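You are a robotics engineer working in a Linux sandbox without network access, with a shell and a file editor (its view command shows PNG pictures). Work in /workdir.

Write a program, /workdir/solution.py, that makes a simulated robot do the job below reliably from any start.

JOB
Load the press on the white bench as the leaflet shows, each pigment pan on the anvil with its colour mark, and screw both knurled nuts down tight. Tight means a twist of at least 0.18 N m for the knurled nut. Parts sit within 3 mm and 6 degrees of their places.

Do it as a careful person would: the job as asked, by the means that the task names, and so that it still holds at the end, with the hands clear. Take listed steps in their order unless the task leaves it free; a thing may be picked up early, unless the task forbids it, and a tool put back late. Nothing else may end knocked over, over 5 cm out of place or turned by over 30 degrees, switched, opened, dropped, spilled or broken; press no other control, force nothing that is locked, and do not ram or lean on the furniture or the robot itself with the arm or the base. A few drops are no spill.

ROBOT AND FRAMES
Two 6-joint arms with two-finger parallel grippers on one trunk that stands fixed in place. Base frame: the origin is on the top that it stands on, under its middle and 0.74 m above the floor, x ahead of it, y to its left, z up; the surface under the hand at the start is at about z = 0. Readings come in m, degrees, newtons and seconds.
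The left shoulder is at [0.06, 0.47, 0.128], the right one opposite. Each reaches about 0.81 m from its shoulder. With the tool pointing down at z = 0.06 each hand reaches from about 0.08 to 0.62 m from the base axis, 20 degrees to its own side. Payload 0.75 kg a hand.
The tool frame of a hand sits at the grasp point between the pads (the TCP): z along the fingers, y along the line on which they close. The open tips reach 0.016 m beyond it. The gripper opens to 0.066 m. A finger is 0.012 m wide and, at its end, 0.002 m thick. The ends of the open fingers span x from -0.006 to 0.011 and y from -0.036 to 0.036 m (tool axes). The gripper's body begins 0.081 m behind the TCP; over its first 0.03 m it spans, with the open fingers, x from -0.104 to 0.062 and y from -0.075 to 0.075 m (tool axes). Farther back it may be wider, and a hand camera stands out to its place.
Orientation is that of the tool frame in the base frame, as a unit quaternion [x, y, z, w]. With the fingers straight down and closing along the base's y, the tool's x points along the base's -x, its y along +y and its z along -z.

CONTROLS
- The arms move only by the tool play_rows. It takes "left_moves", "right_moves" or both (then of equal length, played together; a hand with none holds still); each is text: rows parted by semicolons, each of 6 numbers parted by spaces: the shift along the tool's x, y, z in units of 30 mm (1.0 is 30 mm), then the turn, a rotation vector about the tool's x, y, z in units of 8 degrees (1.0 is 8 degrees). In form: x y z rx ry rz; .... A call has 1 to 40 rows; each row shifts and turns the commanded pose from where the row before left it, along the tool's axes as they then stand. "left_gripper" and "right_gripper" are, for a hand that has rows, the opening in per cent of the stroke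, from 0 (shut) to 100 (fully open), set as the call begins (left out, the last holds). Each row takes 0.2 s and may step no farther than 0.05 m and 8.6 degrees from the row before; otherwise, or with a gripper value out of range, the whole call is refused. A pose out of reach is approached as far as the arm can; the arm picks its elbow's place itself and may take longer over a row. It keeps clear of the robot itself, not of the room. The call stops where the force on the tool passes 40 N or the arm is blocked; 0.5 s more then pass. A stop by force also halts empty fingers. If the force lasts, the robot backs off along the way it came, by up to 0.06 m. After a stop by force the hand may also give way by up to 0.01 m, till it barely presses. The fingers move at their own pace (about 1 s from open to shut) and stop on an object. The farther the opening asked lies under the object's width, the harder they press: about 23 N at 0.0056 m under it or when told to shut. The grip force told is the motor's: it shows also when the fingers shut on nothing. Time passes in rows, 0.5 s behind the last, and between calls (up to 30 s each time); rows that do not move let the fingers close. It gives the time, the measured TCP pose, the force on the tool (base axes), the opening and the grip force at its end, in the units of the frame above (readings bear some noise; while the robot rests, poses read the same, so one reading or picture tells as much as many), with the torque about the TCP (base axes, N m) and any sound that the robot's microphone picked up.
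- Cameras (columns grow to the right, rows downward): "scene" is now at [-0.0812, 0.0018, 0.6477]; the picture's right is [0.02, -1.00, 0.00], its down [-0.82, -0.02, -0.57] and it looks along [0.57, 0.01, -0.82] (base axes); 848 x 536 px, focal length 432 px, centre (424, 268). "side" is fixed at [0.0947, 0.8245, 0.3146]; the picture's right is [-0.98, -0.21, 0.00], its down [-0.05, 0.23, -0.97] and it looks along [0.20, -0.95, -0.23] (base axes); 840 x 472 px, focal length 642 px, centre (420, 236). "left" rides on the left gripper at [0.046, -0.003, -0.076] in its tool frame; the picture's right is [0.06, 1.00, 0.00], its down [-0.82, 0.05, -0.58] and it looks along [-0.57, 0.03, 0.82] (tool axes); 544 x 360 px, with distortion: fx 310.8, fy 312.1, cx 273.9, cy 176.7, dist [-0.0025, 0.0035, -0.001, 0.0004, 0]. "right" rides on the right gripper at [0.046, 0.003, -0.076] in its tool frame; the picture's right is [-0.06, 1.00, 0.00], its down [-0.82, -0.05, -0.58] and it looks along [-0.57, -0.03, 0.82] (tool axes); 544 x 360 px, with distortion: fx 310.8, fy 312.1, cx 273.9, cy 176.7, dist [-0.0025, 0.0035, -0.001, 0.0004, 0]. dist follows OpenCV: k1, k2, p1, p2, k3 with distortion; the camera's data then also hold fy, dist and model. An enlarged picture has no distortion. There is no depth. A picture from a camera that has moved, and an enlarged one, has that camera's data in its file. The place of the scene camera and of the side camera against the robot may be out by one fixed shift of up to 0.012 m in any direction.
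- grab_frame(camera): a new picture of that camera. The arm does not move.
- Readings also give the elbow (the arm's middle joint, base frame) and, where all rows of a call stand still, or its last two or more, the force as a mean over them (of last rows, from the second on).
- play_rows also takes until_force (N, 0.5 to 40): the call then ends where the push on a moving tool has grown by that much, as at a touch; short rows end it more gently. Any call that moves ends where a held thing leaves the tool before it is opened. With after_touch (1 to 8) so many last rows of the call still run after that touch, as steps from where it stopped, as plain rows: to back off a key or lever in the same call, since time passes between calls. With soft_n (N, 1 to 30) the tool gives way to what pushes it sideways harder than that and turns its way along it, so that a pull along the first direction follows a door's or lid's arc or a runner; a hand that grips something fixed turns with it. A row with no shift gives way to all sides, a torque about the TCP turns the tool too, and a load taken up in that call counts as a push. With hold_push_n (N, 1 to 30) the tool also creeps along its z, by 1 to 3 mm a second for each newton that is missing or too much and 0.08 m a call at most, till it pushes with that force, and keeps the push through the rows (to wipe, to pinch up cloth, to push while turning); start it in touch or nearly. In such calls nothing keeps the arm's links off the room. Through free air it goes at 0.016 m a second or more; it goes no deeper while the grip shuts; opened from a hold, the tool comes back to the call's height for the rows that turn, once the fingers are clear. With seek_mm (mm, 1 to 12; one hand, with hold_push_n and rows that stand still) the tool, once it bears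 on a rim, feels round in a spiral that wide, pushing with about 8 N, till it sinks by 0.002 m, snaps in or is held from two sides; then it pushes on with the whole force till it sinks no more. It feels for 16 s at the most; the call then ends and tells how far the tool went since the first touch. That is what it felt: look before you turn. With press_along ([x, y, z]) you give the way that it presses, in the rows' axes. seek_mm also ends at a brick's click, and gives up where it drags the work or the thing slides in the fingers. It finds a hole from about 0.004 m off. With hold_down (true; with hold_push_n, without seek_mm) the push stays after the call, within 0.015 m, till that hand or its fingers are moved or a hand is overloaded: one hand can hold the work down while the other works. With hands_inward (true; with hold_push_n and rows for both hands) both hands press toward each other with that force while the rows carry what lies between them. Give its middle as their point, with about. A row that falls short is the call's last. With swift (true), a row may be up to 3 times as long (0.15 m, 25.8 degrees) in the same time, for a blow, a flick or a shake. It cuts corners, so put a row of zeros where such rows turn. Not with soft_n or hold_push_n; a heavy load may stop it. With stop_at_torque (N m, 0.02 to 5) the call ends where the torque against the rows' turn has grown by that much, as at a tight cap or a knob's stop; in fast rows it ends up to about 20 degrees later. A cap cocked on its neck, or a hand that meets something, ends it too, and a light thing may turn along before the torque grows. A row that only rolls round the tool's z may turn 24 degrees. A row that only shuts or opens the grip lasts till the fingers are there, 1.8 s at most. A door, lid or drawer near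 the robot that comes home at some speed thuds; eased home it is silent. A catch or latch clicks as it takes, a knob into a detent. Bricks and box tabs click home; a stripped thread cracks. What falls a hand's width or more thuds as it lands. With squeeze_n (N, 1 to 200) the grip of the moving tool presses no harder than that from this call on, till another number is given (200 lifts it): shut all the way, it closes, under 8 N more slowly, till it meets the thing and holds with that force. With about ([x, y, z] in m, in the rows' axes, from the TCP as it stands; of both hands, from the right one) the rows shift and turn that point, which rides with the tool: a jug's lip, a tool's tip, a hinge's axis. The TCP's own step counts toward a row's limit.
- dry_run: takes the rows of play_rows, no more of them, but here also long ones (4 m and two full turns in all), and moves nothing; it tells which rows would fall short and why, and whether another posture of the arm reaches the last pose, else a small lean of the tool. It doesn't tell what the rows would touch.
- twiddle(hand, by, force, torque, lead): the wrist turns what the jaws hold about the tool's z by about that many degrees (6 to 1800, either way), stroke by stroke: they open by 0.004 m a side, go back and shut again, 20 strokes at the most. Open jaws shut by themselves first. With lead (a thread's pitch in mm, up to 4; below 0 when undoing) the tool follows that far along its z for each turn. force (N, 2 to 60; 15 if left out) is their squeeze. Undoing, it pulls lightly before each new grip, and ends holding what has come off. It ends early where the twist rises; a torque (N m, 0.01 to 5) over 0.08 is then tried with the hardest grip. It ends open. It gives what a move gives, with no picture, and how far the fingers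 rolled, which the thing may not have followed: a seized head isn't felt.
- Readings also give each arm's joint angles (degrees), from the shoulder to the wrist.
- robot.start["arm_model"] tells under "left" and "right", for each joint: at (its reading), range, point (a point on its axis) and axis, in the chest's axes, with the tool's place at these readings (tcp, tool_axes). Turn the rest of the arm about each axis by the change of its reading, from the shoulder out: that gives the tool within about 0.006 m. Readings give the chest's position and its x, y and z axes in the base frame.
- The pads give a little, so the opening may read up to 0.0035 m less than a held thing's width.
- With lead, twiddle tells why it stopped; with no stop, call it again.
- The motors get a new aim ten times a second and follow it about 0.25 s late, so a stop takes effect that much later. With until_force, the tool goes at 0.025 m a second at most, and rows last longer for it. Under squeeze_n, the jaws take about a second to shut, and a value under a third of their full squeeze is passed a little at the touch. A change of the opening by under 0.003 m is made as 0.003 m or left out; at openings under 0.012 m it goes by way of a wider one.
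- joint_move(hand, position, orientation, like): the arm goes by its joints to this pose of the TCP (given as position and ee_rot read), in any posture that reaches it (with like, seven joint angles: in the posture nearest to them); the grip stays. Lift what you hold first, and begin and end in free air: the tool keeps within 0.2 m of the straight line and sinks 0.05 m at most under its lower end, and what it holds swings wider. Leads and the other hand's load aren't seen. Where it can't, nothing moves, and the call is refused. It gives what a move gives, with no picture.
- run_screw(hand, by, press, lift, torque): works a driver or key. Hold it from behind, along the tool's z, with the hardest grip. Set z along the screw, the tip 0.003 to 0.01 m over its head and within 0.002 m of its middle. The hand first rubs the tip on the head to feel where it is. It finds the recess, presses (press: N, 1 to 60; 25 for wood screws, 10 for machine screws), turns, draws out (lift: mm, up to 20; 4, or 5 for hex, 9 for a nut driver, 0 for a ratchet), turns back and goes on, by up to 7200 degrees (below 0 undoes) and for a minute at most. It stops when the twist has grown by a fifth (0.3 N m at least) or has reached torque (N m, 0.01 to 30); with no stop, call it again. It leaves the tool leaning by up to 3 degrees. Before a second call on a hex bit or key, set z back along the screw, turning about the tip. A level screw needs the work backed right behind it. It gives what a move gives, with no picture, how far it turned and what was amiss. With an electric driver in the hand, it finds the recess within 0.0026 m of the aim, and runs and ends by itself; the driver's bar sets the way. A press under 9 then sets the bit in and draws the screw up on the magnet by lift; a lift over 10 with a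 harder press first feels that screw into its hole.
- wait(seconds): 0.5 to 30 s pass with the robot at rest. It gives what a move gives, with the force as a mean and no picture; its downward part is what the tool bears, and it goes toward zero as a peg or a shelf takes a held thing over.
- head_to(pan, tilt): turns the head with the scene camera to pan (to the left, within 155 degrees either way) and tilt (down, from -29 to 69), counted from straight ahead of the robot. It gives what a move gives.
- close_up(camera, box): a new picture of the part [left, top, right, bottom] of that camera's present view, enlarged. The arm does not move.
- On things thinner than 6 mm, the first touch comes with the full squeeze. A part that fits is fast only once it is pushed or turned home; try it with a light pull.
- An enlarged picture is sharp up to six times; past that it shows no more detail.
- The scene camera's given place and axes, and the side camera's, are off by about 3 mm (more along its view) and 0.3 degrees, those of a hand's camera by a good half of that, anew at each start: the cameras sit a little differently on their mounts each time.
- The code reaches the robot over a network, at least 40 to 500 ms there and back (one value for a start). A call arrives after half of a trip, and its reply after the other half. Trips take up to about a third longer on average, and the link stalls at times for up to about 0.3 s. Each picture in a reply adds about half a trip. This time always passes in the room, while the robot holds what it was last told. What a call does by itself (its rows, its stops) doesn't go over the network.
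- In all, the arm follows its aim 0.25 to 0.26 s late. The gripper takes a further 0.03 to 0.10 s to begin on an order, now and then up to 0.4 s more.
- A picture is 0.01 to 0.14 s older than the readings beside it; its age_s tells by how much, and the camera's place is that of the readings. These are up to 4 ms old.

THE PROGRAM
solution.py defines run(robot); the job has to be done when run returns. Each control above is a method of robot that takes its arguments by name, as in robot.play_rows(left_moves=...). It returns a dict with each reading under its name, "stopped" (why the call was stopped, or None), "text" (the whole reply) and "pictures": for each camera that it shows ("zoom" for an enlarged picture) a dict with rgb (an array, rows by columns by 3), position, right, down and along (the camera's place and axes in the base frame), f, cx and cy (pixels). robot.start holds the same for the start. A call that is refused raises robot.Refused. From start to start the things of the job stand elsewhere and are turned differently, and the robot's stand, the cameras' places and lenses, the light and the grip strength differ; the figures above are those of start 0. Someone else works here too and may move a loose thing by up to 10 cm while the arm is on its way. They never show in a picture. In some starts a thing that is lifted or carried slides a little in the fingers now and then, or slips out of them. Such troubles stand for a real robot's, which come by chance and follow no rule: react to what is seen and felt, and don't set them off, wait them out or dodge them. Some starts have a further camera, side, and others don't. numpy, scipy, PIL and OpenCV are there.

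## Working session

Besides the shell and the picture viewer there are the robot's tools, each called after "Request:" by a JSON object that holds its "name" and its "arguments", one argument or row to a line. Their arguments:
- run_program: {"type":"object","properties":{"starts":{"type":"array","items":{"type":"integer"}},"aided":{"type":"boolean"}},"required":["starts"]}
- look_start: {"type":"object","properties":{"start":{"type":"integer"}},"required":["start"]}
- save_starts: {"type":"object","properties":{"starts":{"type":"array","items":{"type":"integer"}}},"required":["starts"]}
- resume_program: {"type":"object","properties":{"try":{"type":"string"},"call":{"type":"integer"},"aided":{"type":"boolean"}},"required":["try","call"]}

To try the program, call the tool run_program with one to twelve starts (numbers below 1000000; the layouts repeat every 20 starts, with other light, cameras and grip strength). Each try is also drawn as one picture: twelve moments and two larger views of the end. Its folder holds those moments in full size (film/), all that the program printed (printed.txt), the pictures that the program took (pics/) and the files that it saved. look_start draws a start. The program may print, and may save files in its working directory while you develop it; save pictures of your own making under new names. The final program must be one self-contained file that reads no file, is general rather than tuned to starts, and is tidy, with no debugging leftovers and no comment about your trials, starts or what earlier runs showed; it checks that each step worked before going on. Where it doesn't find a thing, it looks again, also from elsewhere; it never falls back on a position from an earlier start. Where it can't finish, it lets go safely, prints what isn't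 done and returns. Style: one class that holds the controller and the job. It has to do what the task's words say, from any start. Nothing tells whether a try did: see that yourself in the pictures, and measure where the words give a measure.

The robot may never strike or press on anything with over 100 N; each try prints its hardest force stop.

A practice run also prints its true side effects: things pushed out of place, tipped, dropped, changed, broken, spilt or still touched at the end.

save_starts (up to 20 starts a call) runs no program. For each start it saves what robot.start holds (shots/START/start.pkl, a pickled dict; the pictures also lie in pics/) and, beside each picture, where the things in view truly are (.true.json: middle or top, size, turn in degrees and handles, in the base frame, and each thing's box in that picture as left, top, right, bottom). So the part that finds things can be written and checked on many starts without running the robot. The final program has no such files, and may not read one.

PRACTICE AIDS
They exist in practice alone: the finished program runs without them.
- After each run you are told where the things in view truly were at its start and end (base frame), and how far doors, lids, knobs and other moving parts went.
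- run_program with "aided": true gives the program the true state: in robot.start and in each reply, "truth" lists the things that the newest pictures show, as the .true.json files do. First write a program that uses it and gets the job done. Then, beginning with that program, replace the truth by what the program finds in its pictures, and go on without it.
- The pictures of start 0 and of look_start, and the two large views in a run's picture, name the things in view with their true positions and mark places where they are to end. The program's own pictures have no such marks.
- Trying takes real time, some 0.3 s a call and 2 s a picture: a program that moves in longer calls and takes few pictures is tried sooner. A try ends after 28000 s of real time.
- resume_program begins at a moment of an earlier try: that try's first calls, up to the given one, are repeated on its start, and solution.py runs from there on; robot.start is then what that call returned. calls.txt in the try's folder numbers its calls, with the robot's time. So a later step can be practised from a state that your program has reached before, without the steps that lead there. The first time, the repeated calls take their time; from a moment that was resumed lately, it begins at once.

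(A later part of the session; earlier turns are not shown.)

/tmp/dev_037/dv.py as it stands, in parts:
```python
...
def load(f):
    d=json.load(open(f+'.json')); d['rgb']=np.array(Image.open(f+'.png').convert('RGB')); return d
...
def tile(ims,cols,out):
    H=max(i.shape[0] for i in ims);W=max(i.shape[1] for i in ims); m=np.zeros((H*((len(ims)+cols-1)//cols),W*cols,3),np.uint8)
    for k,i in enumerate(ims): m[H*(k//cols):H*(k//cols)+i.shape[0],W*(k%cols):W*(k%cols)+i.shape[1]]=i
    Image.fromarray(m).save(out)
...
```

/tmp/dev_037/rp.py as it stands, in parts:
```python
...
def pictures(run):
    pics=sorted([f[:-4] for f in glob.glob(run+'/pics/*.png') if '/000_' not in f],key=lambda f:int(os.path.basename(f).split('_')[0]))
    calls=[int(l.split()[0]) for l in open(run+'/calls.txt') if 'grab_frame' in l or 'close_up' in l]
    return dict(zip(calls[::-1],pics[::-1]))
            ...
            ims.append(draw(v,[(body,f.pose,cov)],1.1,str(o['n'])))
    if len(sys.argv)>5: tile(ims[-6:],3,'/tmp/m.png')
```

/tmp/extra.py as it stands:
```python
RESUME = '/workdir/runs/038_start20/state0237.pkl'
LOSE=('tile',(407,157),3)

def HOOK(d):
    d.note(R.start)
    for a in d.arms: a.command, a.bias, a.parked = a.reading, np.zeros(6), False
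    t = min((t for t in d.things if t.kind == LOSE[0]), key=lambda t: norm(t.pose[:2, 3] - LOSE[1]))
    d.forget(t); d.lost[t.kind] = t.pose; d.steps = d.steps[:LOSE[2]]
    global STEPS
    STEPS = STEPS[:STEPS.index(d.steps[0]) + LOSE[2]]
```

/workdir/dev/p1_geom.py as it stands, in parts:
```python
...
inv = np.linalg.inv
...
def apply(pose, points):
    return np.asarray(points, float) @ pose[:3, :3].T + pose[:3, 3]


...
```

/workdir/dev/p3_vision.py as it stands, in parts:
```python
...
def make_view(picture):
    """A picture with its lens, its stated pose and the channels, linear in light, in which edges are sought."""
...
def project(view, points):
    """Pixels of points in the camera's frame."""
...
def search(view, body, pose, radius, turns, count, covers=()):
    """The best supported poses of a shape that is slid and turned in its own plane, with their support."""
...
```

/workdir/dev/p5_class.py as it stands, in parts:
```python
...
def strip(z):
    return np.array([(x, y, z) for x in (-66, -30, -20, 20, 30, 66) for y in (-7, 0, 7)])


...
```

Request:
{"name": "run_program", "arguments": {
  "starts": [40,44,46,49]
}}

```text
start 40: the program ran to its end; ended at 2175 s after 974 calls; force stops 0; side effects: none; picture: runs/040_start40/film.png
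truly, at the start (base frame, m): three pan press middle [0.297, -0.035, 0.046], turned 151.0 degrees; pan of loose green pigment middle [0.248, 0.177, 0.015], turned -97.0 degrees; die collar middle [0.345, 0.31, 0.015], turned -97.0 degrees; pressing tile middle [0.424, 0.3, 0.014], turned -97.0 degrees; brass plunger middle [0.27, -0.265, 0.021], turned -89.0 degrees; pan of loose purple pigment middle [0.265, 0.32, 0.015], turned -97.0 degrees; die collar middle [0.336, 0.238, 0.015], turned -97.0 degrees; pressing tile middle [0.415, 0.229, 0.014], turned -97.0 degrees; brass plunger middle [0.272, -0.325, 0.021], turned -89.0 degrees; pan of loose orange pigment middle [0.257, 0.248, 0.015], turned -97.0 degrees; die collar middle [0.327, 0.167, 0.015], turned -97.0 degrees; pressing tile middle [0.407, 0.157, 0.014], turned -97.0 degrees; brass plunger middle [0.273, -0.385, 0.021], turned -89.0 degrees; guide plate middle [0.389, -0.322, 0.022], turned -89.0 degrees; pressure bar middle [0.457, -0.321, 0.018], turned -89.0 degrees; knurled nut middle [0.324, -0.284, 0.012], turned -89.0 degrees
truly, at the end (base frame, m): three pan press middle [0.297, -0.035, 0.046], turned 151.0 degrees; pan of loose green pigment middle [0.338, -0.058, 0.024], turned -177.0 degrees; die collar middle [0.255, -0.011, 0.025], turned -98.0 degrees; pressing tile middle [0.256, -0.012, 0.029], turned -95.0 degrees; brass plunger middle [0.255, -0.012, 0.049], turned 0.0 degrees; pan of loose purple pigment middle [0.297, -0.037, 0.024], turned -71.0 degrees; die collar middle [0.311, 0.073, 0.019], turned 174.0 degrees; pressing tile middle [0.416, 0.229, 0.014], turned -97.0 degrees; brass plunger middle [0.272, -0.325, 0.021], turned -89.0 degrees; pan of loose orange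 pigment middle [0.255, -0.011, 0.024], turned -79.0 degrees; die collar middle [0.338, -0.058, 0.025], turned -103.0 degrees; pressing tile middle [0.338, -0.058, 0.03], turned -96.0 degrees; brass plunger middle [0.273, -0.385, 0.021], turned -89.0 degrees; guide plate middle [0.297, -0.036, 0.057], turned -29.0 degrees; pressure bar middle [0.297, -0.036, 0.071], turned -29.0 degrees; knurled nut middle [0.222, 0.007, 0.091], turned 54.0 degrees
The press is loaded and both nuts are tight.

start 44: the program ran to its end; ended at 2009 s after 907 calls; force stops 0; side effects: none; picture: runs/040_start44/film.png
truly, at the start (base frame, m): three pan press middle [0.22, -0.041, 0.046], turned 144.0 degrees; pan of loose green pigment middle [0.269, 0.169, 0.015], turned -92.0 degrees; die collar middle [0.353, 0.31, 0.015], turned -92.0 degrees; pressing tile middle [0.433, 0.308, 0.014], turned -92.0 degrees; brass plunger middle [0.262, -0.247, 0.021], turned -92.0 degrees; pan of loose purple pigment middle [0.273, 0.313, 0.015], turned -92.0 degrees; die collar middle [0.351, 0.239, 0.015], turned -92.0 degrees; pressing tile middle [0.431, 0.236, 0.014], turned -92.0 degrees; brass plunger middle [0.26, -0.307, 0.021], turned -92.0 degrees; pan of loose orange pigment middle [0.271, 0.241, 0.015], turned -92.0 degrees; die collar middle [0.349, 0.167, 0.015], turned -92.0 degrees; pressing tile middle [0.429, 0.164, 0.014], turned -92.0 degrees; brass plunger middle [0.257, -0.367, 0.021], turned -92.0 degrees; guide plate middle [0.376, -0.311, 0.022], turned -92.0 degrees; pressure bar middle [0.444, -0.314, 0.018], turned -92.0 degrees; knurled nut middle [0.314, -0.269, 0.012], turned -92.0 degrees
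truly, at the end (base frame, m): three pan press middle [0.22, -0.041, 0.046], turned 144.0 degrees; pan of loose green pigment middle [0.26, -0.069, 0.024], turned -58.0 degrees; die collar middle [0.182, -0.012, 0.025], turned -68.0 degrees; pressing tile middle [0.182, -0.012, 0.029], turned -80.0 degrees; brass plunger middle [0.26, -0.069, 0.049], turned -55.0 degrees; pan of loose purple pigment middle [0.22, -0.041, 0.024], turned -101.0 degrees; die collar middle [0.22, -0.04, 0.025], turned -39.0 degrees; pressing tile middle [0.22, -0.04, 0.029], turned -105.0 degrees; brass plunger middle [0.221, -0.04, 0.049], turned -40.0 degrees; pan of loose orange pigment middle [0.182, -0.012, 0.024], turned 4.0 degrees; die collar middle [0.26, -0.069, 0.025], turned -37.0 degrees; pressing tile middle [0.26, -0.069, 0.029], turned -97.0 degrees; brass plunger middle [0.182, -0.012, 0.049], turned -38.0 degrees; guide plate middle [0.221, -0.04, 0.057], turned -36.0 degrees; pressure bar middle [0.221, -0.04, 0.071], turned -36.0 degrees; knurled nut middle [0.29, -0.092, 0.091], turned -133.0 degrees
The press is loaded and both nuts are tight.

start 46: the program ran to its end; ended at 2705 s after 1336 calls; force stops 0; side effects: none; picture: runs/040_start46/film.png
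truly, at the start (base frame, m): three pan press middle [0.24, -0.006, 0.046], turned -162.0 degrees; pan of loose green pigment middle [0.263, 0.164, 0.015], turned -82.0 degrees; die collar middle [0.323, 0.318, 0.015], turned -82.0 degrees; pressing tile middle [0.402, 0.329, 0.014], turned -82.0 degrees; brass plunger middle [0.265, -0.248, 0.021], turned -94.0 degrees; pan of loose purple pigment middle [0.243, 0.307, 0.015], turned -82.0 degrees; die collar middle [0.333, 0.246, 0.015], turned -82.0 degrees; pressing tile middle [0.412, 0.258, 0.014], turned -82.0 degrees; brass plunger middle [0.261, -0.308, 0.021], turned -94.0 degrees; pan of loose orange pigment middle [0.253, 0.235, 0.015], turned -82.0 degrees; die collar middle [0.343, 0.175, 0.015], turned -82.0 degrees; pressing tile middle [0.422, 0.186, 0.014], turned -82.0 degrees; brass plunger middle [0.257, -0.367, 0.021], turned -94.0 degrees; guide plate middle [0.378, -0.315, 0.022], turned -94.0 degrees; pressure bar middle [0.445, -0.319, 0.018], turned -94.0 degrees; knurled nut middle [0.316, -0.271, 0.012], turned -94.0 degrees
truly, at the end (base frame, m): three pan press middle [0.24, -0.006, 0.046], turned -163.0 degrees; pan of loose green pigment middle [0.285, 0.009, 0.024], turned -17.0 degrees; die collar middle [0.323, 0.318, 0.015], turned -82.0 degrees; pressing tile middle [0.402, 0.329, 0.014], turned -82.0 degrees; brass plunger middle [0.286, 0.008, 0.049], turned -46.0 degrees; pan of loose purple pigment middle [0.226, -0.029, 0.016], turned -83.0 degrees; die collar middle [0.241, -0.005, 0.027], turned 65.0 degrees; pressing tile middle [0.412, 0.258, 0.014], turned -82.0 degrees; brass plunger middle [0.261, -0.308, 0.021], turned -94.0 degrees; pan of loose orange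 pigment middle [0.24, -0.005, 0.024], turned -48.0 degrees; die collar middle [0.285, 0.008, 0.025], turned 87.0 degrees; pressing tile middle [0.286, 0.009, 0.029], turned -1.0 degrees; brass plunger middle [0.257, -0.367, 0.021], turned -94.0 degrees; guide plate middle [0.24, -0.006, 0.057], turned -162.0 degrees; pressure bar middle [0.239, -0.006, 0.071], turned -162.0 degrees; knurled nut middle [0.322, 0.019, 0.091], turned 49.0 degrees
The press is loaded and both nuts are tight.

start 49: the program ran to its end; ended at 3533 s after 1711 calls; force stops 0; side effects: none; picture: runs/040_start49/film.png
truly, at the start (base frame, m): three pan press middle [0.372, -0.026, 0.046], turned 130.0 degrees; pan of loose green pigment middle [0.268, 0.178, 0.015], turned -91.0 degrees; die collar middle [0.352, 0.32, 0.015], turned -91.0 degrees; pressing tile middle [0.431, 0.318, 0.014], turned -91.0 degrees; brass plunger middle [0.259, -0.237, 0.021], turned -93.0 degrees; pan of loose purple pigment middle [0.272, 0.322, 0.015], turned -91.0 degrees; die collar middle [0.35, 0.248, 0.015], turned -91.0 degrees; pressing tile middle [0.43, 0.246, 0.014], turned -91.0 degrees; brass plunger middle [0.256, -0.297, 0.021], turned -93.0 degrees; pan of loose orange pigment middle [0.27, 0.25, 0.015], turned -91.0 degrees; die collar middle [0.348, 0.176, 0.015], turned -91.0 degrees; pressing tile middle [0.428, 0.174, 0.014], turned -91.0 degrees; brass plunger middle [0.253, -0.357, 0.021], turned -93.0 degrees; guide plate middle [0.373, -0.303, 0.022], turned -93.0 degrees; pressure bar middle [0.441, -0.306, 0.018], turned -93.0 degrees; knurled nut middle [0.311, -0.26, 0.012], turned -93.0 degrees
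truly, at the end (base frame, m): three pan press middle [0.372, -0.026, 0.046], turned 130.0 degrees; pan of loose green pigment middle [0.308, 0.133, 0.006], turned 91.0 degrees; die collar middle [0.352, 0.32, 0.015], turned -91.0 degrees; pressing tile middle [0.432, 0.318, 0.014], turned -91.0 degrees; brass plunger middle [0.377, -0.125, 0.01], turned -66.0 degrees; pan of loose purple pigment middle [0.343, 0.076, 0.01], turned -124.0 degrees; die collar middle [0.35, 0.248, 0.015], turned -91.0 degrees; pressing tile middle [0.43, 0.246, 0.014], turned -91.0 degrees; brass plunger middle [0.403, -0.062, 0.049], turned -56.0 degrees; pan of loose orange pigment middle [0.403, -0.062, 0.024], turned -158.0 degrees; die collar middle [0.404, -0.063, 0.025], turned -86.0 degrees; pressing tile middle [0.404, -0.063, 0.029], turned -151.0 degrees; brass plunger middle [0.253, -0.357, 0.021], turned -93.0 degrees; guide plate middle [0.372, -0.026, 0.057], turned 130.0 degrees; pressure bar middle [0.372, -0.025, 0.071], turned -50.0 degrees; knurled nut middle [0.149, -0.008, 0.008], turned -144.0 degrees
Not finished (the knurled nut cannot be made out in the fingers). Still to do: knurled nut, tightening, knurled nut, tightening, tightening
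```

```bash
cd /workdir/dev; cat > dr.py <<'E'
# one line per step of a drop run
import sys,re
for run in sys.argv[1:]:
    print('==',run[8:]); o=None; out=[]
    def flush():
        if o and len(o)>1:
            s=''; last=None; k=0
            for w in o+[None]:
                if w==last: k+=1; continue
                if last is not None: s+=' '+last+('*%d'%(k+1) if k else '')
                last,k=w,0
            print(s[:330])
    for l in open(run+'/log.txt'):
        l=re.sub(r' +',' ',l).replace('[ ','[').replace('. ',' ').replace('.]',']').strip(); w=l.split(); n=w[0].split('/')[0]
        if w[1]=='STEP': flush(); o=[n+' '+w[2]]
        elif o is None: continue
        elif 'NOTE drop' in l: o.append('drop'+re.search(r'\[.*?\]',l).group(0))
        elif 'NOTE lies' in l: o.append('lies'+re.search(r'\[.*?\]',l).group(0)+'t'+re.search(r'tilt (\d+)',l).group(1))
        elif 'GAVE' in l: o.append('GAVEUP')
        elif w[1]=='SEATED': o.append('OK' if w[3]=='True' else 'NOT')
        elif w[1]=='SETBACK' and 'slipped' not in l: o.append('('+' '.join(w[-3:])+')')
    flush()
E
python3 dr.py ../runs/040_start4{0,4,6,9}
```

```text
== 040_start40
 14 pan drop[296 46 139] lies[297 43 0]t0 OK
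 70 pan drop[278 130 134] lies[278 128 5]t0 OK
 122 pan drop[252 255 72] lies[252 254 15]t0 OK
 175 collar drop[323 152 134] lies[324 150 4]t0 OK
 232 collar drop[309 104 139] (not in sight)*11 GAVEUP
 373 collar drop[253 -10 121] OK
 395 tile drop[335 -57 90] (not in sight) lies[335 -55 29]t8 (to its place) lies[335 -55 28]t0 (to its place) (not in sight) lies[334 -55 28]t1 (to its place) (not in sight)*2 lies[335 -54 27]t2 (to its place) (not in sight)*2 lies[471 147 39]t81 (not in sight)*2 GAVEUP
 556 tile drop[413 234 45] OK
 600 plunger drop[251 -9 86] OK
 620 plate OK
 663 bar drop[455 -315 123] lies[462 -319 5]t15 NOT OK
 854 nut drop[321 -281 106] OK
 911 nut lies[447 -416 6]t0 drop[337 -133 149] lies[334 -133 3]t0 OK
== 040_start44
 14 pan drop[261 104 131] lies[263 106 10]t24 OK
 84 pan drop[269 307 45] lies[270 307 14]t0 OK
 139 pan drop[201 42 134] lies[205 41 3]t0 OK
 190 collar drop[305 68 139] lies[313 70 1]t0 (is held up) lies[312 71 0]t0 OK
 261 collar drop[221 -44 116] NOT OK
 320 collar drop[348 305 106] lies[348 303 3]t0 OK
 376 tile drop[251 -65 116] NOT OK
 428 tile drop[216 -45 142] OK
 448 tile drop[285 120 131] lies[289 121 8]t0 OK
 501 plunger drop[256 -254 121] lies[257 -247 3]t0 OK
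 560 plunger drop[215 -43 89] NOT OK
 611 plunger drop[251 -373 37] lies[252 -371 4]t0 OK
 665 plate OK
 709 bar drop[441 -315 123] lies[448 -319 4]t13 OK
 786 nut drop[304 -274 63] lies[305 -276 4]t0 OK
 848 nut drop[305 -355 135] lies[306 -355 4]t0 OK
== 040_start46
 14 pan drop[277 6 69] OK
 40 pan drop[239 -9 146] (not in sight) lies[248 237 17]t0 OK
 114 pan (not in sight)*2 lies[228 -9 27]t2 (not in sight) (to be found)*9 GAVEUP
 471 collar drop[302 68 136] lies[280 144 4]t0 OK
 536 collar drop[230 -9 119] (not in sight) lies[198 -130 -0]t0 NOT*3 (not go down) NOT*7 GAVEUP
 914 tile drop[418 189 124] lies[416 190 13]t0 OK
 976 plunger drop[267 -142 131] lies[294 -131 17]t108 (is held up) lies[300 -129 16]t108 OK
 1073 plate OK
 1126 bar drop[428 -298 125] lies[432 -301 10]t11 OK
 1208 nut drop[315 -270 135] lies[315 -268 4]t0 OK
 1266 nut drop[231 -7 153] lies[223 68 2]t0 OK
== 040_start49
 14 pan drop[311 108 134] (not in sight) lies[382 -57 19]t19 (not in sight) lies[376 -61 15]t0 OK
 143 pan drop[349 87 138] (to be found)*3 (not in sight) (to be found)*3 (not in sight)*3 (to be found) GAVEUP
 460 pan (not in sight) (to be found)*11 GAVEUP
 806 collar drop[349 184 83] lies[351 182 4]t0 OK
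 871 tile drop[431 180 46] lies[413 157 7]t0 OK
 924 plunger drop[341 -140 132] lies[365 -127 15]t108 (to its place) lies[365 -127 16]t108 (to its place) lies[364 -127 17]t108 (to its place) lies[365 -126 16]t108 (to its place) lies[365 -127 16]t108 (to its place) lies[259 -293 4]t0 OK
 1098 plate OK
 1146 bar drop[444 -301 47] lies[447 -302 12]t13 NOT*2 (found both posts)*4 NOT OK
 1438 nut drop[360 -51 153] lies[295 53 68]t106 (not in sight) lies[296 52 65]t106 (not in sight) lies[277 -140 14]t103 NOT (not go down) NOT*2 (in the fingers) (not go down) (in the fingers)*2 GAVEUP
```

```bash
cd /workdir/dev; cat > t17.py <<'E'
# crop of the scene zoom around a world point after a call: t17.py run:call:x:y ...
from rp import *
ims=[]
for a in sys.argv[1:]:
    run,n,x,y=a.split(':'); P=pictures('../runs/'+run); n=min(k for k in P if k>=int(n) and 'scene' in P[k]); best=None
    for k in (1,2,3):
        v=make_view(load(P[n+k])); u=project(v,apply(inv(v.pose),(float(x),float(y),10))); d=np.abs(u/v.size-.5).max()
        if best is None or d<best[0]: best=d,v,u
    im=cv2.resize(cv2.getRectSubPix(best[1].rgb.astype(np.uint8),(200,200),tuple(best[2])),None,fx=2,fy=2,interpolation=cv2.INTER_CUBIC); cv2.putText(im,a[4:],(3,14),0,0.5,(255,0,0),1); ims.append(im)
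tile(ims,4,'/tmp/m.png')
E
python3 t17.py 040_start40:240:311:73 040_start40:405:335:-55 040_start46:50:230:-20 040_start46:545:240:-5 040_start49:150:343:76 040_start49:470:308:133 040_start49:935:365:-127 040_start49:1450:290:-60
```

```text
(no output)
```

View /tmp/m.png

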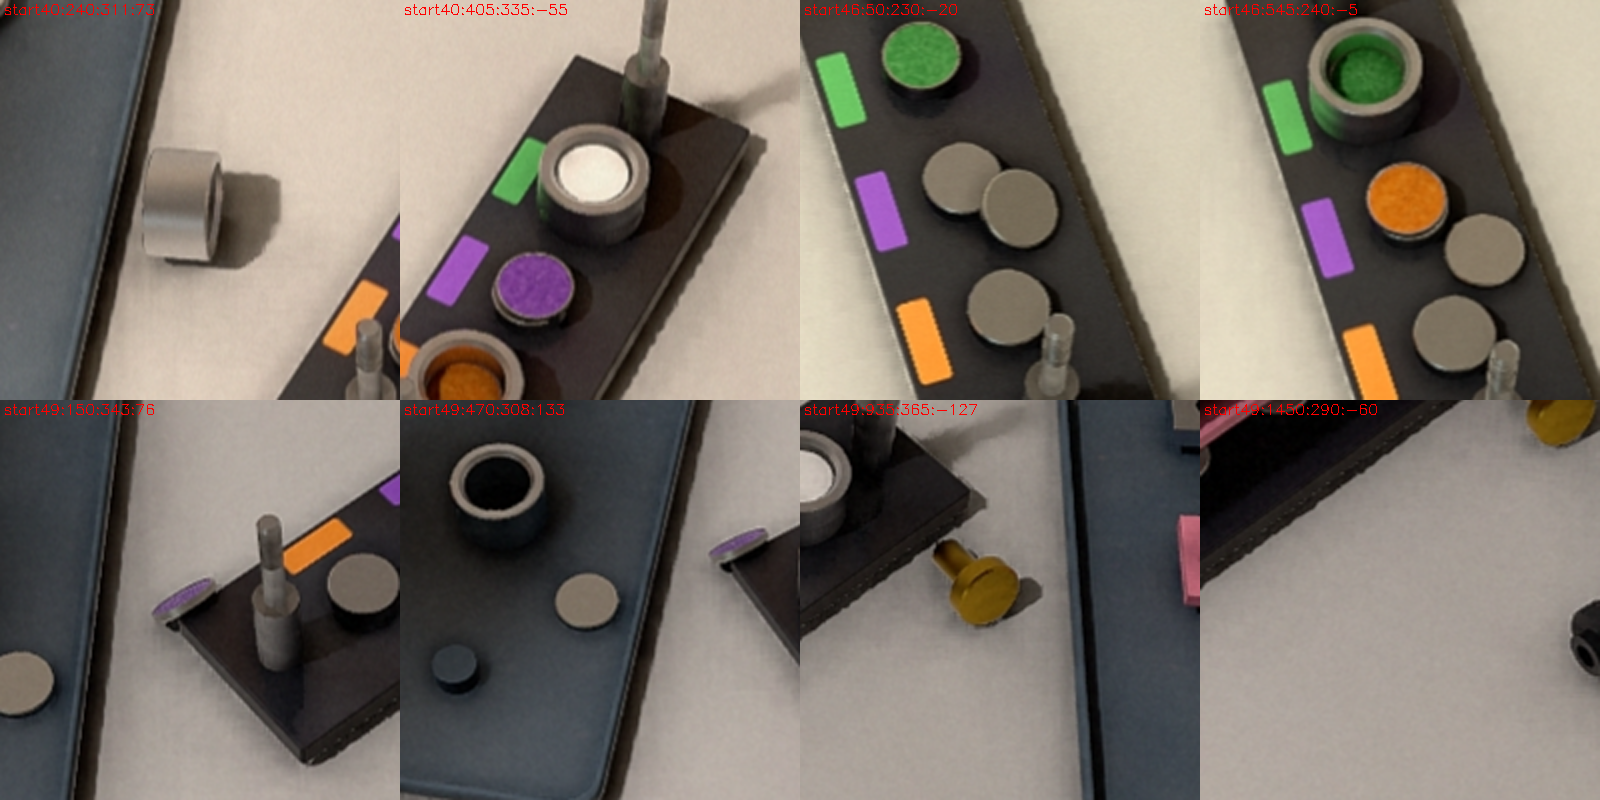

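```bash
cd /workdir; ls dev; wc -l dev/p*.py; cat dev/build.sh
```

```text
an1.py
an2.py
an3.py
an4.py
an5.py
base.py
build.sh
cal.py
debug.py
dr.py
drop.py
dv.py
e1.py
e2.py
e3.py
e4.py
e5.py
e6.py
ed.py
errs.py
g1.py
g2.py
g3.py
kin.py
lose.py
mont.py
offline.py
p1_geom.py
p2_shapes.py
p3_vision.py
p4_hand.py
p5_class.py
p9_run.py
plot.py
res.sh
rp.py
sm.py
t1.py
t10.py
t11.py
t12.py
t13.py
t14.py
t15.py
t16.py
t17.py
t2.py
t3.py
t4.py
t5.py
t6.py
t7.py
t8.py
t9.py
truth.py
vis0.py
   93 dev/p1_geom.py
  214 dev/p2_shapes.py
  302 dev/p3_vision.py
  141 dev/p4_hand.py
 1117 dev/p5_class.py
    4 dev/p9_run.py
   16 dev/plot.py
 1887 total
#!/bin/sh
# build.sh final | debug [extra.py]
cd /workdir/dev
if [ "$1" = final ]; then cat p[0-9]_*.py > ../solution.py; else cat p[0-9]_*.py debug.py $2 > ../solution.py; fi
python3 -m py_compile ../solution.py && rm -rf ../__pycache__
```

```bash
cd /workdir; sed -n 1,420p dev/p5_class.py
```

```text
# ---------------------------------------------------------------- the job

def part(name, width, grip, foot, entry, release, seat, slack, leeway, shade, face):
    """How a kind of part is handled and recognised.

    grip is the height of the finger ends on it; foot, entry, release and seat are the heights of its foot as
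    supplied, on entering its slot, when let go and seated. slack is how near it must be brought, leeway how near it
    must be seen afterwards. shade is the colour that shows at the points of its face.
    """
    return Record(name=name, width=width, grip=grip, foot=foot, entry=entry, release=release, seat=seat,
                  slack=slack, leeway=leeway, shade=shade, face=face)


def disc(z, radii):
    return np.vstack([ring(0, z, radius, 12)[:, :3] for radius in radii])


def corners(half, low, high):
    return np.array(list(product((-half, half), (-half, half), (low, high))))


def strip(z):
    return np.array([(x, y, z) for x in (-66, -30, -20, 20, 30, 66) for y in (-7, 0, 7)])


PARTS = {
    "press": part("press", 72, 0, 0, 0, 0, 0, 0, 0, "dark", strip(BASE_TOP) + (0, 25, 0)),
    "plate": part("guide plate", 36, 1.0, 13, 92, 48, 48, 0.5, 3.0, "tinted", strip(6)),
    "bar": part("pressure bar", 24, 2.0, 13, 92, 66, 66, 0.5, 3.0, "light", strip(10)),
    "collar": part("collar", 38, 13.0, 4, 26, 14, 14, 0.7, 3.0, "light", disc(22, (17,))),
    "pan": part("pan", 26, 1.0, 13, 22, 22, 22, 0.5, 2.1, "tinted", disc(4, (3, 6, 9))),
    "plunger": part("plunger", 12, 13.0, 4, 36, 33, 33, 0.6, 2.9, "brass", disc(8, (0, 5, 9))),
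    "tile": part("tile", 25, 3.8, 10, 36, 33, 26, 0.7, 3.8, "light", disc(7, (3, 6, 9))),
    "nut": part("knurled nut", 28.5, 5.0, 4, 92, 84, 84, 0.45, 3.6, "dark", disc(15, (7, 9, 11))),
}
STEPS = ([(kind, x) for kind in ("pan", "collar", "tile", "plunger") for x in ANVILS]
         + [("plate", 0.0), ("bar", 0.0)] + [(kind, x) for x in POSTS for kind in ("nut", "tighten")]
         + [("tighten", POSTS[0])])
SURVEY_STRIPS = ((60, 500), (-220, 240), (-520, -80))
TRUNK = shape([ring(0, 0, 1, 1)], [], [solid(0, 0, 60, 60), solid(0, 0, 700, 35)], 700, 60)
SPARE_OPENING, TRAY_FLOOR, RIM_HEIGHT = 11.0, 4.0, 12.0
LEANS, STEEP_LEANS, LYING = (0, 8, -8, 16, -16, 24, -24), (48, -48, 56, -56, 64, -64, 72, -72), 45.0
# How successive aims differ, along and across the press: on entering a slot, and on the way down the posts.
OFFSETS = ((0, 0), (0, 0), (1, 0), (-1, 0), (0, 1), (0, -1))
SHIFTS = ((0, 0), (1.2, 0), (-1.2, 0), (0, 1), (0, -1), (2, 0.6), (-2, -0.6),
          (0, 0), (2, -0.6), (-2, 0.6), (1, 0), (-1, 0))
# What a match must have: score and visible edges at least, surprise at most.
EXPECTED, STRAYED, INCIDENTAL = (0.42, 20, 55), (0.48, 40, 55), (0.6, 50, 16)
NUT_SEAT, NUT_FREE, PITCH = 76.0, 76.55, 1.25
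TIGHT = 0.38  # N m as read, which leaves room for the wrist's friction


class Setback(Exception):
    """A step did not work out."""


class Lost(Setback):
    """A thing has to be found anew."""

    def __init__(self, thing, what="is not in sight"):
        super().__init__(f"the {thing.part.name} {what}")
        self.thing = thing


class PressLoader:
    """Keeps one joint estimate of the hands, cameras and things, and works through the leaflet with it."""

    def __init__(self, robot):
        self.robot = robot
        self.frames, self.covariance = [], np.zeros((0, 0))
        self.things, self.press, self.marks, self.steps = [], None, {}, list(STEPS)
        self.shapes, self.nut_heights, self.lost = dict(SHAPES), {}, {}
        self.arms = [self.new_arm(name) for name in ("left", "right")]
        picture = robot.start["pictures"]["scene"]
        stated = make_view(picture).pose
        self.head = self.new_frame(stated, None, spread(7, 7, 0.35, 0.35), reading=stated)
        self.bench, self.untouched, self.suspects, self.refuted = None, None, [], []
        self.heading, self.surveys, self.insertions, self.snags = None, 0, 0, np.zeros((0, 3))

    def new_arm(self, name):
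        start = self.robot.start
        reading = self.reading(start, name)
        arm = self.new_frame(reading, None, spread(5, 5, 2.5, 2.5), name=name, reading=reading, command=reading,
                             anchors=[], bias=np.zeros(6), opening=start[name + "_grip_width"] * 1000,
                             links=arm_links(start["arm_model"][name], np.array(start["chest position"]) * 1000),
                             held=None, parked=False, rising=False, wide=make_view(start["pictures"][name]))
        arm.camera = self.new_frame(inv(reading) @ arm.wide.pose, arm, spread(2, 2, 0.3, 0.3))
        return arm

    # ------------------------------------------------------------ the estimate

    def new_frame(self, pose, parent, covariance, **more):
        frame = Record(pose=pose, parent=parent, cells=slice(len(self.covariance), len(self.covariance) + 6), **more)
        self.frames.append(frame)
        self.covariance = np.pad(self.covariance, (0, 6))
        self.loosen(frame, covariance)
        return frame

    def loosen(self, frame, covariance):
        self.covariance[frame.cells, frame.cells] += covariance

    def attach(self, frame, parent, pose, covariance):
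        """Makes a frame ride on a parent from now on; the covariance is given in the frame's own axes."""
        frame.parent, frame.pose = parent, pose
        self.covariance[frame.cells], self.covariance[:, frame.cells] = 0, 0
        axes = np.kron(np.eye(2), pose[:3, :3])
        self.loosen(frame, axes @ covariance @ axes.T)

    def equate(self, frame, source):
        """Gives a frame the pose and the very same error as another one."""
        frame.pose, frame.reading = source.pose, source.reading
        self.covariance[frame.cells] = self.covariance[source.cells]
        self.covariance[:, frame.cells] = self.covariance[:, source.cells]

    def recall(self, arm):
        """An arm's error goes with its posture, so it is much as it was for the nearest earlier picture."""
        def apart(anchor):
            gone = twist_between(anchor.reading, reading)
            return 0.012 * norm(gone[:3]) + 0.025 * np.degrees(norm(gone[3:]))

        reading, anchor = arm.reading, None
        if arm.anchors:
            anchor = min(arm.anchors, key=apart)
            self.equate(arm, anchor)
            self.follow(arm, reading)
            shift = min(0.15 + apart(anchor), 3)
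            self.loosen(arm, spread(shift, 0.7 * shift, 0.29 * shift, 0.2 * shift))
        if anchor is None or apart(anchor) > 0.4:
            anchor = self.new_frame(arm.pose, None, 0)
            arm.anchors.append(anchor)
        self.equate(anchor, arm)

    def where(self, frame):
        return np.eye(4) if frame is None else self.where(frame.parent) @ frame.pose

    def relation(self, camera, frame):
        """The frame as the camera should see it, with that pose's derivative and covariance."""
        pose = self.where(frame)
        slope = np.zeros((6, len(self.covariance)))
        for link, sign in ((frame, 1), (camera, -1)):
            while link is not None:
                axes = pose[:3, :3].T @ self.where(link.parent)[:3, :3]
                lever = (inv(pose) @ self.where(link))[:3, 3]
                slope[:, link.cells] += sign * np.block([[axes, np.cross(lever, axes.T).T], [0 * axes, axes]])
                link = link.parent
        return inv(self.where(camera)) @ pose, slope, slope @ self.covariance @ slope.T

    def covers(self, camera, thing):
        """The other things that may hide some of this one, as the camera sees them."""
        back = inv(self.where(camera))
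        centre = (back @ self.where(thing))[:3, 3]
        found = self.nuts_on(back @ thing.pose) if thing is self.press else []
        for other in self.things:
            pose = back @ self.where(other)
            apart = norm(np.cross(pose[:3, 3], centre)) / norm(centre)
            if other is not thing and apart < other.body.radius + other.body.height + thing.body.radius + 20:
                found.append((other.body, pose))
        return found

    def nuts_on(self, press_pose):
        return [(SHAPES["nut"], press_pose @ standing(slot, 0, self.nut_height(slot))) for slot in self.nut_heights]

    def observe(self, camera, view, frame, body, covers=(), demands=EXPECTED):
        """Matches a shape in a picture; a good match corrects the whole estimate."""
        guess, slope, covariance = self.relation(camera, frame)
        covariance += doubt(view, body, guess)
        found = fit(view, body, guess, covariance, covers)
        if found.score < demands[0] or found.seen < demands[1] or found.surprise > demands[2]:
            return False
        gain = self.covariance @ slope.T @ inv(covariance)
        change = gain @ step_of(inv(guess) @ found.pose)
        self.covariance -= gain @ (covariance - inv(inv(covariance) + found.information)) @ gain.T
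        self.covariance = (self.covariance + self.covariance.T) / 2
        for each in self.frames:
            each.pose = moved(each.pose, change[each.cells])
        return True

    def sees(self, camera, view, thing, demands=EXPECTED):
        return self.observe(camera, view, thing, thing.body, self.covers(camera, thing), demands)

    @staticmethod
    def follow(frame, reading):
        """Carries a frame along with its reading, whose error is taken to stay as it was."""
        frame.pose = rigid(frame.pose[:3, :3] @ frame.reading[:3, :3].T @ reading[:3, :3],
                           frame.pose[:3, 3] + reading[:3, 3] - frame.reading[:3, 3])
        frame.reading = reading

    # ------------------------------------------------------------ moving

    @staticmethod
    def reading(reply, name):
        rotation = Rotation.from_quat(reply[name + "_ee_rot"]).as_matrix()
        return rigid(rotation, np.array(reply[name + "_position"]) * 1000)

    def note(self, reply):
        for arm in self.arms:
            self.follow(arm, self.reading(reply, arm.name))
            arm.opening = reply[arm.name + "_grip_width"] * 1000
            arm.twist = -np.dot(reply[arm.name + "_ft_torque"], arm.reading[:3, 2])
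        return reply

    @staticmethod
    def as_read(arm, pose):
        """What the arm would read with its hand truly at that pose."""
        return rigid(arm.reading[:3, :3] @ arm.pose[:3, :3].T @ pose[:3, :3],
                     pose[:3, 3] + arm.reading[:3, 3] - arm.pose[:3, 3])

    def play(self, arm, commands, opening=None, **options):
        """Plays commanded poses as rows; tells whether all of them ran."""
        poses = [arm.command]
        for command in commands:
            poses += straight(poses[-1], command, 45)
        rows = [step_of(inv(a) @ b) / np.repeat([30, np.radians(8)], 3) for a, b in zip(poses, poses[1:])]
        if opening is not None:
            options[arm.name + "_gripper"] = float(np.clip(100 * opening / FULL_OPENING, 0, 100))
        arm.parked = False
        for first in range(0, len(rows), 40):
            options[arm.name + "_moves"] = ";".join(" ".join(f"{v:.5f}" for v in row) for row in rows[first:first + 40])
            reply = self.note(self.robot.play_rows(**options))
            if reply["stopped"] or any("out of reach" in key for key in reply):
                arm.command, arm.bias = arm.reading, np.zeros(6)
                return False
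        arm.command = poses[-1]
        return True

    def move(self, arm, poses, opening=None, **options):
        """Takes the hand through true poses; tells whether it got through."""
        return self.play(arm, self.commands_for(arm, poses + poses[-1:]), opening, **options)

    def commands_for(self, arm, poses):
        """Commands for true poses; where the hand turns from sinking to rising or back, so does the joints' lead."""
        commands, last = [], arm.pose
        for pose in poses:
            climb = pose[2, 3] - last[2, 3]
            if abs(climb) > 0.9 and (climb > 0) != arm.rising:
                arm.rising = climb > 0
                commands.append(led(arm.links, self.aim(arm, last), UP if arm.rising else DOWN))
            commands.append(led(arm.links, self.aim(arm, pose), UP if arm.rising else DOWN))
            last = pose
        return commands

    def aim(self, arm, pose):
        """What to command for a true pose, with the bias that earlier misses have built up."""
        return moved(within_reach(arm.links, self.as_read(arm, pose), LEAST_BEND), arm.bias)

    def approach(self, arm, goal, lift=12.0):
        """Comes to a pose from above, so that the joints' friction acts alike each time."""
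        height = arm.pose[2, 3] - goal[2, 3]
        poses = [raised(goal, h) for h in np.arange(height, lift + 5, -12)]
        if norm(arm.pose[:2, 3] - goal[:2, 3]) > 6:
            top = raised(arm.pose, max(0, lift - height))
            poses = [top] + straight(top, raised(goal, max(height, lift)), 15) + poses
        commands, aim = self.commands_for(arm, poses), self.aim(arm, goal)
        commands += [led(arm.links, aim, UP, lift)] * 2
        commands += [led(arm.links, aim, DOWN, share * lift) for share in (0.95, 0.65, 0.4, 0.2, 0.08, 0, 0)]
        arm.rising = False
        self.play(arm, commands)

    def set_grip(self, arm, opening):
        for _ in range(3):
            if self.play(arm, [arm.command] * 3, opening):
                return

    def comfortable(self, arm, pose):
        """The pose, drawn in and tilted up as far as the elbow and the wrist need it."""
        read = self.as_read(arm, pose)
        near = within_reach(arm.links, read, EASY_BEND - 3)
        excess = max(posture(arm.links, near)[1] - MOST_PITCH, 0)
        return swing(arm.links, shifted(pose, (near - read)[:3, 3]), (0, 0, 0, excess))

    def route(self, arm, goal):
        """Up, across and down, high enough to clear the press where it lies near the way."""
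        start, floor = arm.pose, 70.0
        hang = TIP_Z + (arm.held.part.grip + 3 if arm.held else 0)
        if self.press is None:
            floor = 150.0
        else:
            way = np.linspace(start[:3, 3], goal[:3, 3], 30) * (1, 1, 0)
            nearest = distance_to(apply(inv(self.press.pose), way), self.press.body.solids).min()
            if nearest < (125 if arm.held and not arm.held.body.round else 90):
                floor = POST_TOP + (28 if ("bar", 0.0) in self.steps else 40)
        level = max(start[2, 3], goal[2, 3], floor + hang)
        first, last = raised(start, level - start[2, 3]), raised(goal, level - goal[2, 3])
        stride = 22 if arm.held else 35
        poses = (straight(start, first, 15) + [first] + swung(arm.links, first, last, stride) + [last]
                 + straight(last, goal, 15))
        return [self.comfortable(arm, pose) for pose in poses]

    def travel(self, arm, goal, opening=None):
        for _ in range(4):
            arm.command, arm.bias = moved(arm.command, -0.3 * arm.bias), np.zeros(6)
            arrived = self.move(arm, self.route(arm, goal), opening)
            self.check_hold(arm)
            if arrived:
                return
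        raise Setback(f"the {arm.name} arm is stopped on its way")

    def park(self, arm):
        if not arm.parked:
            side = np.sign(arm.links.shoulder[1])
            grip = inv(arm.held.pose) if arm.held else holding(0, 0)
            self.travel(arm, standing(260, 390 * side, 225, -0.38 * side) @ grip)
            arm.parked = True

    def park_others(self, arm):
        for other in self.arms:
            if other is not arm:
                self.park(other)

    @staticmethod
    def miss(arm, goal):
        """What the finger ends lack to their goal, as a twist."""
        tip = rigid(None, (TIP_MIDDLE, 0, TIP_Z))
        return twist_between(arm.pose @ tip, goal @ tip)

    def correct(self, arm, goal, gains):
        limits = np.repeat([15, 0.08], 3)
        arm.bias = np.clip(arm.bias + gains * twist_between(arm.pose, goal), -limits, limits)

    def settle(self, arm, goal, sideways, upward, yaw=2.0, tries=15):
        """Approaches a pose again and again, each time allowing for the last miss."""
        pressed = 0
        for attempt in range(tries):
            self.approach(arm, goal)
            self.check_hold(arm)
            miss, gain = self.miss(arm, goal), max(0.9 - 0.25 * attempt, 0.35)
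            worst = max(norm(miss[:2]) / sideways, abs(miss[2]) / upward,
                        np.degrees(norm(miss[3:5])) / 1.2, np.degrees(abs(miss[5])) / yaw)
            if worst < 1 + 0.13 * max(0, attempt - 4):
                return
            if miss[2] < -max(upward, 1.5) and pressed > 4:
                ends = [on_finger((TIP_MIDDLE, 1, TIP_Z), side, arm.opening) for side in (-1, 1)]
                self.snags = np.vstack([self.snags, apply(arm.pose, ends * 15)])
                raise Setback(f"the {arm.name} hand is held up")
            pressed = pressed - gain * miss[2] if miss[2] < -max(upward, 1.5) else 0
            self.correct(arm, goal, gain)
        if worst > 3:
            raise Setback(f"the {arm.name} hand does not come to its place")

    def lower(self, arm, goal, stride, push=6.0, steering=0.4):
        """Goes down to a pose in short steps until it is there or held up; gives the height that is left."""
        level = height = -self.miss(arm, goal)[2]
        while height > 0.4 and height - level < (2.5 if height < 1.5 else push):
            self.correct(arm, raised(goal, height), steering * np.array([1, 1, 0, 1, 1, 1]))
            step = min(stride, max(height, 1.0))
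            level, arm.rising = level - step, False
            aims = [self.aim(arm, raised(goal, level + share * step)) for share in (0.5, 0, 0)]
            going = self.play(arm, [led(arm.links, aim, DOWN) for aim in aims])
            height = -self.miss(arm, goal)[2]
            if not going:
                break
        return height

    def rise(self, arm, height):
        """Lifts what the hand holds, or draws the empty hand back along its fingers."""
        top = raised(arm.pose, height) if arm.held else arm.pose @ standing(z=-height)
        self.move(arm, [self.comfortable(arm, pose) for pose in straight(arm.pose, top, 8)])

    # ------------------------------------------------------------ looking

    def enlarged(self, name, wide, camera, points):
        """A close-up of the part of the present view that holds these points."""
        pixels = project(wide, apply(inv(self.where(camera)), points))
        low, high = np.clip(pixels.min(0), 0, wide.size - 40), np.clip(pixels.max(0), 40, wide.size)
        box = [int(v) for v in np.r_[low, np.maximum(high, low + 40)]]
        return make_view(self.robot.close_up(camera=name, box=box)["pictures"]["zoom"])

    def photograph(self, arm, points=None):
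        self.recall(arm)
        if points is not None:
            return self.enlarged(arm.name, arm.wide, arm.camera, points)
        arm.wide = make_view(self.robot.grab_frame(camera=arm.name)["pictures"][arm.name])
        return arm.wide

    def hand_view(self, arm, points=None):
        view = self.photograph(arm, points)
        mask_fingers(view, inv(arm.camera.pose), arm.opening)
        return view

    def find_fingers(self, arm):
        """Refines how the camera sits on the hand, from the dark fingers against the brightest of some backgrounds."""
        start, brightest = arm.pose, 0
        for count, turn in enumerate((0, 40, -40, 80, -80)):
            self.travel(arm, standing(*start[:3, 3], np.radians(turn)) @ rigid(start[:3, :3]))
            picture = self.robot.grab_frame(camera=arm.name)["pictures"][arm.name]
            brightest = np.maximum(brightest, picture["rgb"])
            view, fingers = make_view(dict(picture, rgb=brightest)), fingers_shape(arm.opening)
            if count > 1 and self.observe(arm.camera, view, arm, fingers, (), (1.0 - 0.1 * count, 50, 60)):
                return

    def close_view(self, arm, thing):
        """An enlarged picture of a round thing, or else a whole one."""
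        if not thing.body.round:
            return self.hand_view(arm)
        return self.hand_view(arm, apply(self.where(thing), corners(thing.body.radius + 7, 0, thing.body.height)))

    def shows(self, arm, view, thing):
        """Whether so much of a thing should be in a picture that it cannot be missed."""
        pose = self.relation(arm.camera, thing)[0]
        return traced(view, thing.body, pose, self.covers(arm.camera, thing)).weights.sum() > 45

    def look(self, arm, thing):
        """Measures a thing and the things around it from the hand's camera."""
        view = self.hand_view(arm)
        if not self.sees(arm.camera, view, thing) and (thing is not self.press or self.shows(arm, view, thing)):
            self.loosen(thing, spread(6, 2, 0, 3))
            self.loosen(arm, spread(1.5, 1.5, 0.7, 0.7))
            demands = STRAYED if thing is self.press else EXPECTED
            if not (self.sees(arm.camera, view, thing, demands)
                    or self.sees(arm.camera, self.close_view(arm, thing), thing, demands)):
                raise Lost(thing)
        self.look_around(arm, view, thing)

    def look_around(self, arm, view, thing):
        eye = self.where(arm.camera)[:3, 3]
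        for other in sorted(self.things, key=lambda t: norm(self.where(t)[:3, 3] - eye))[:8]:
            if other is not thing and other.parent is None:
                self.sees(arm.camera, view, other, INCIDENTAL)
```

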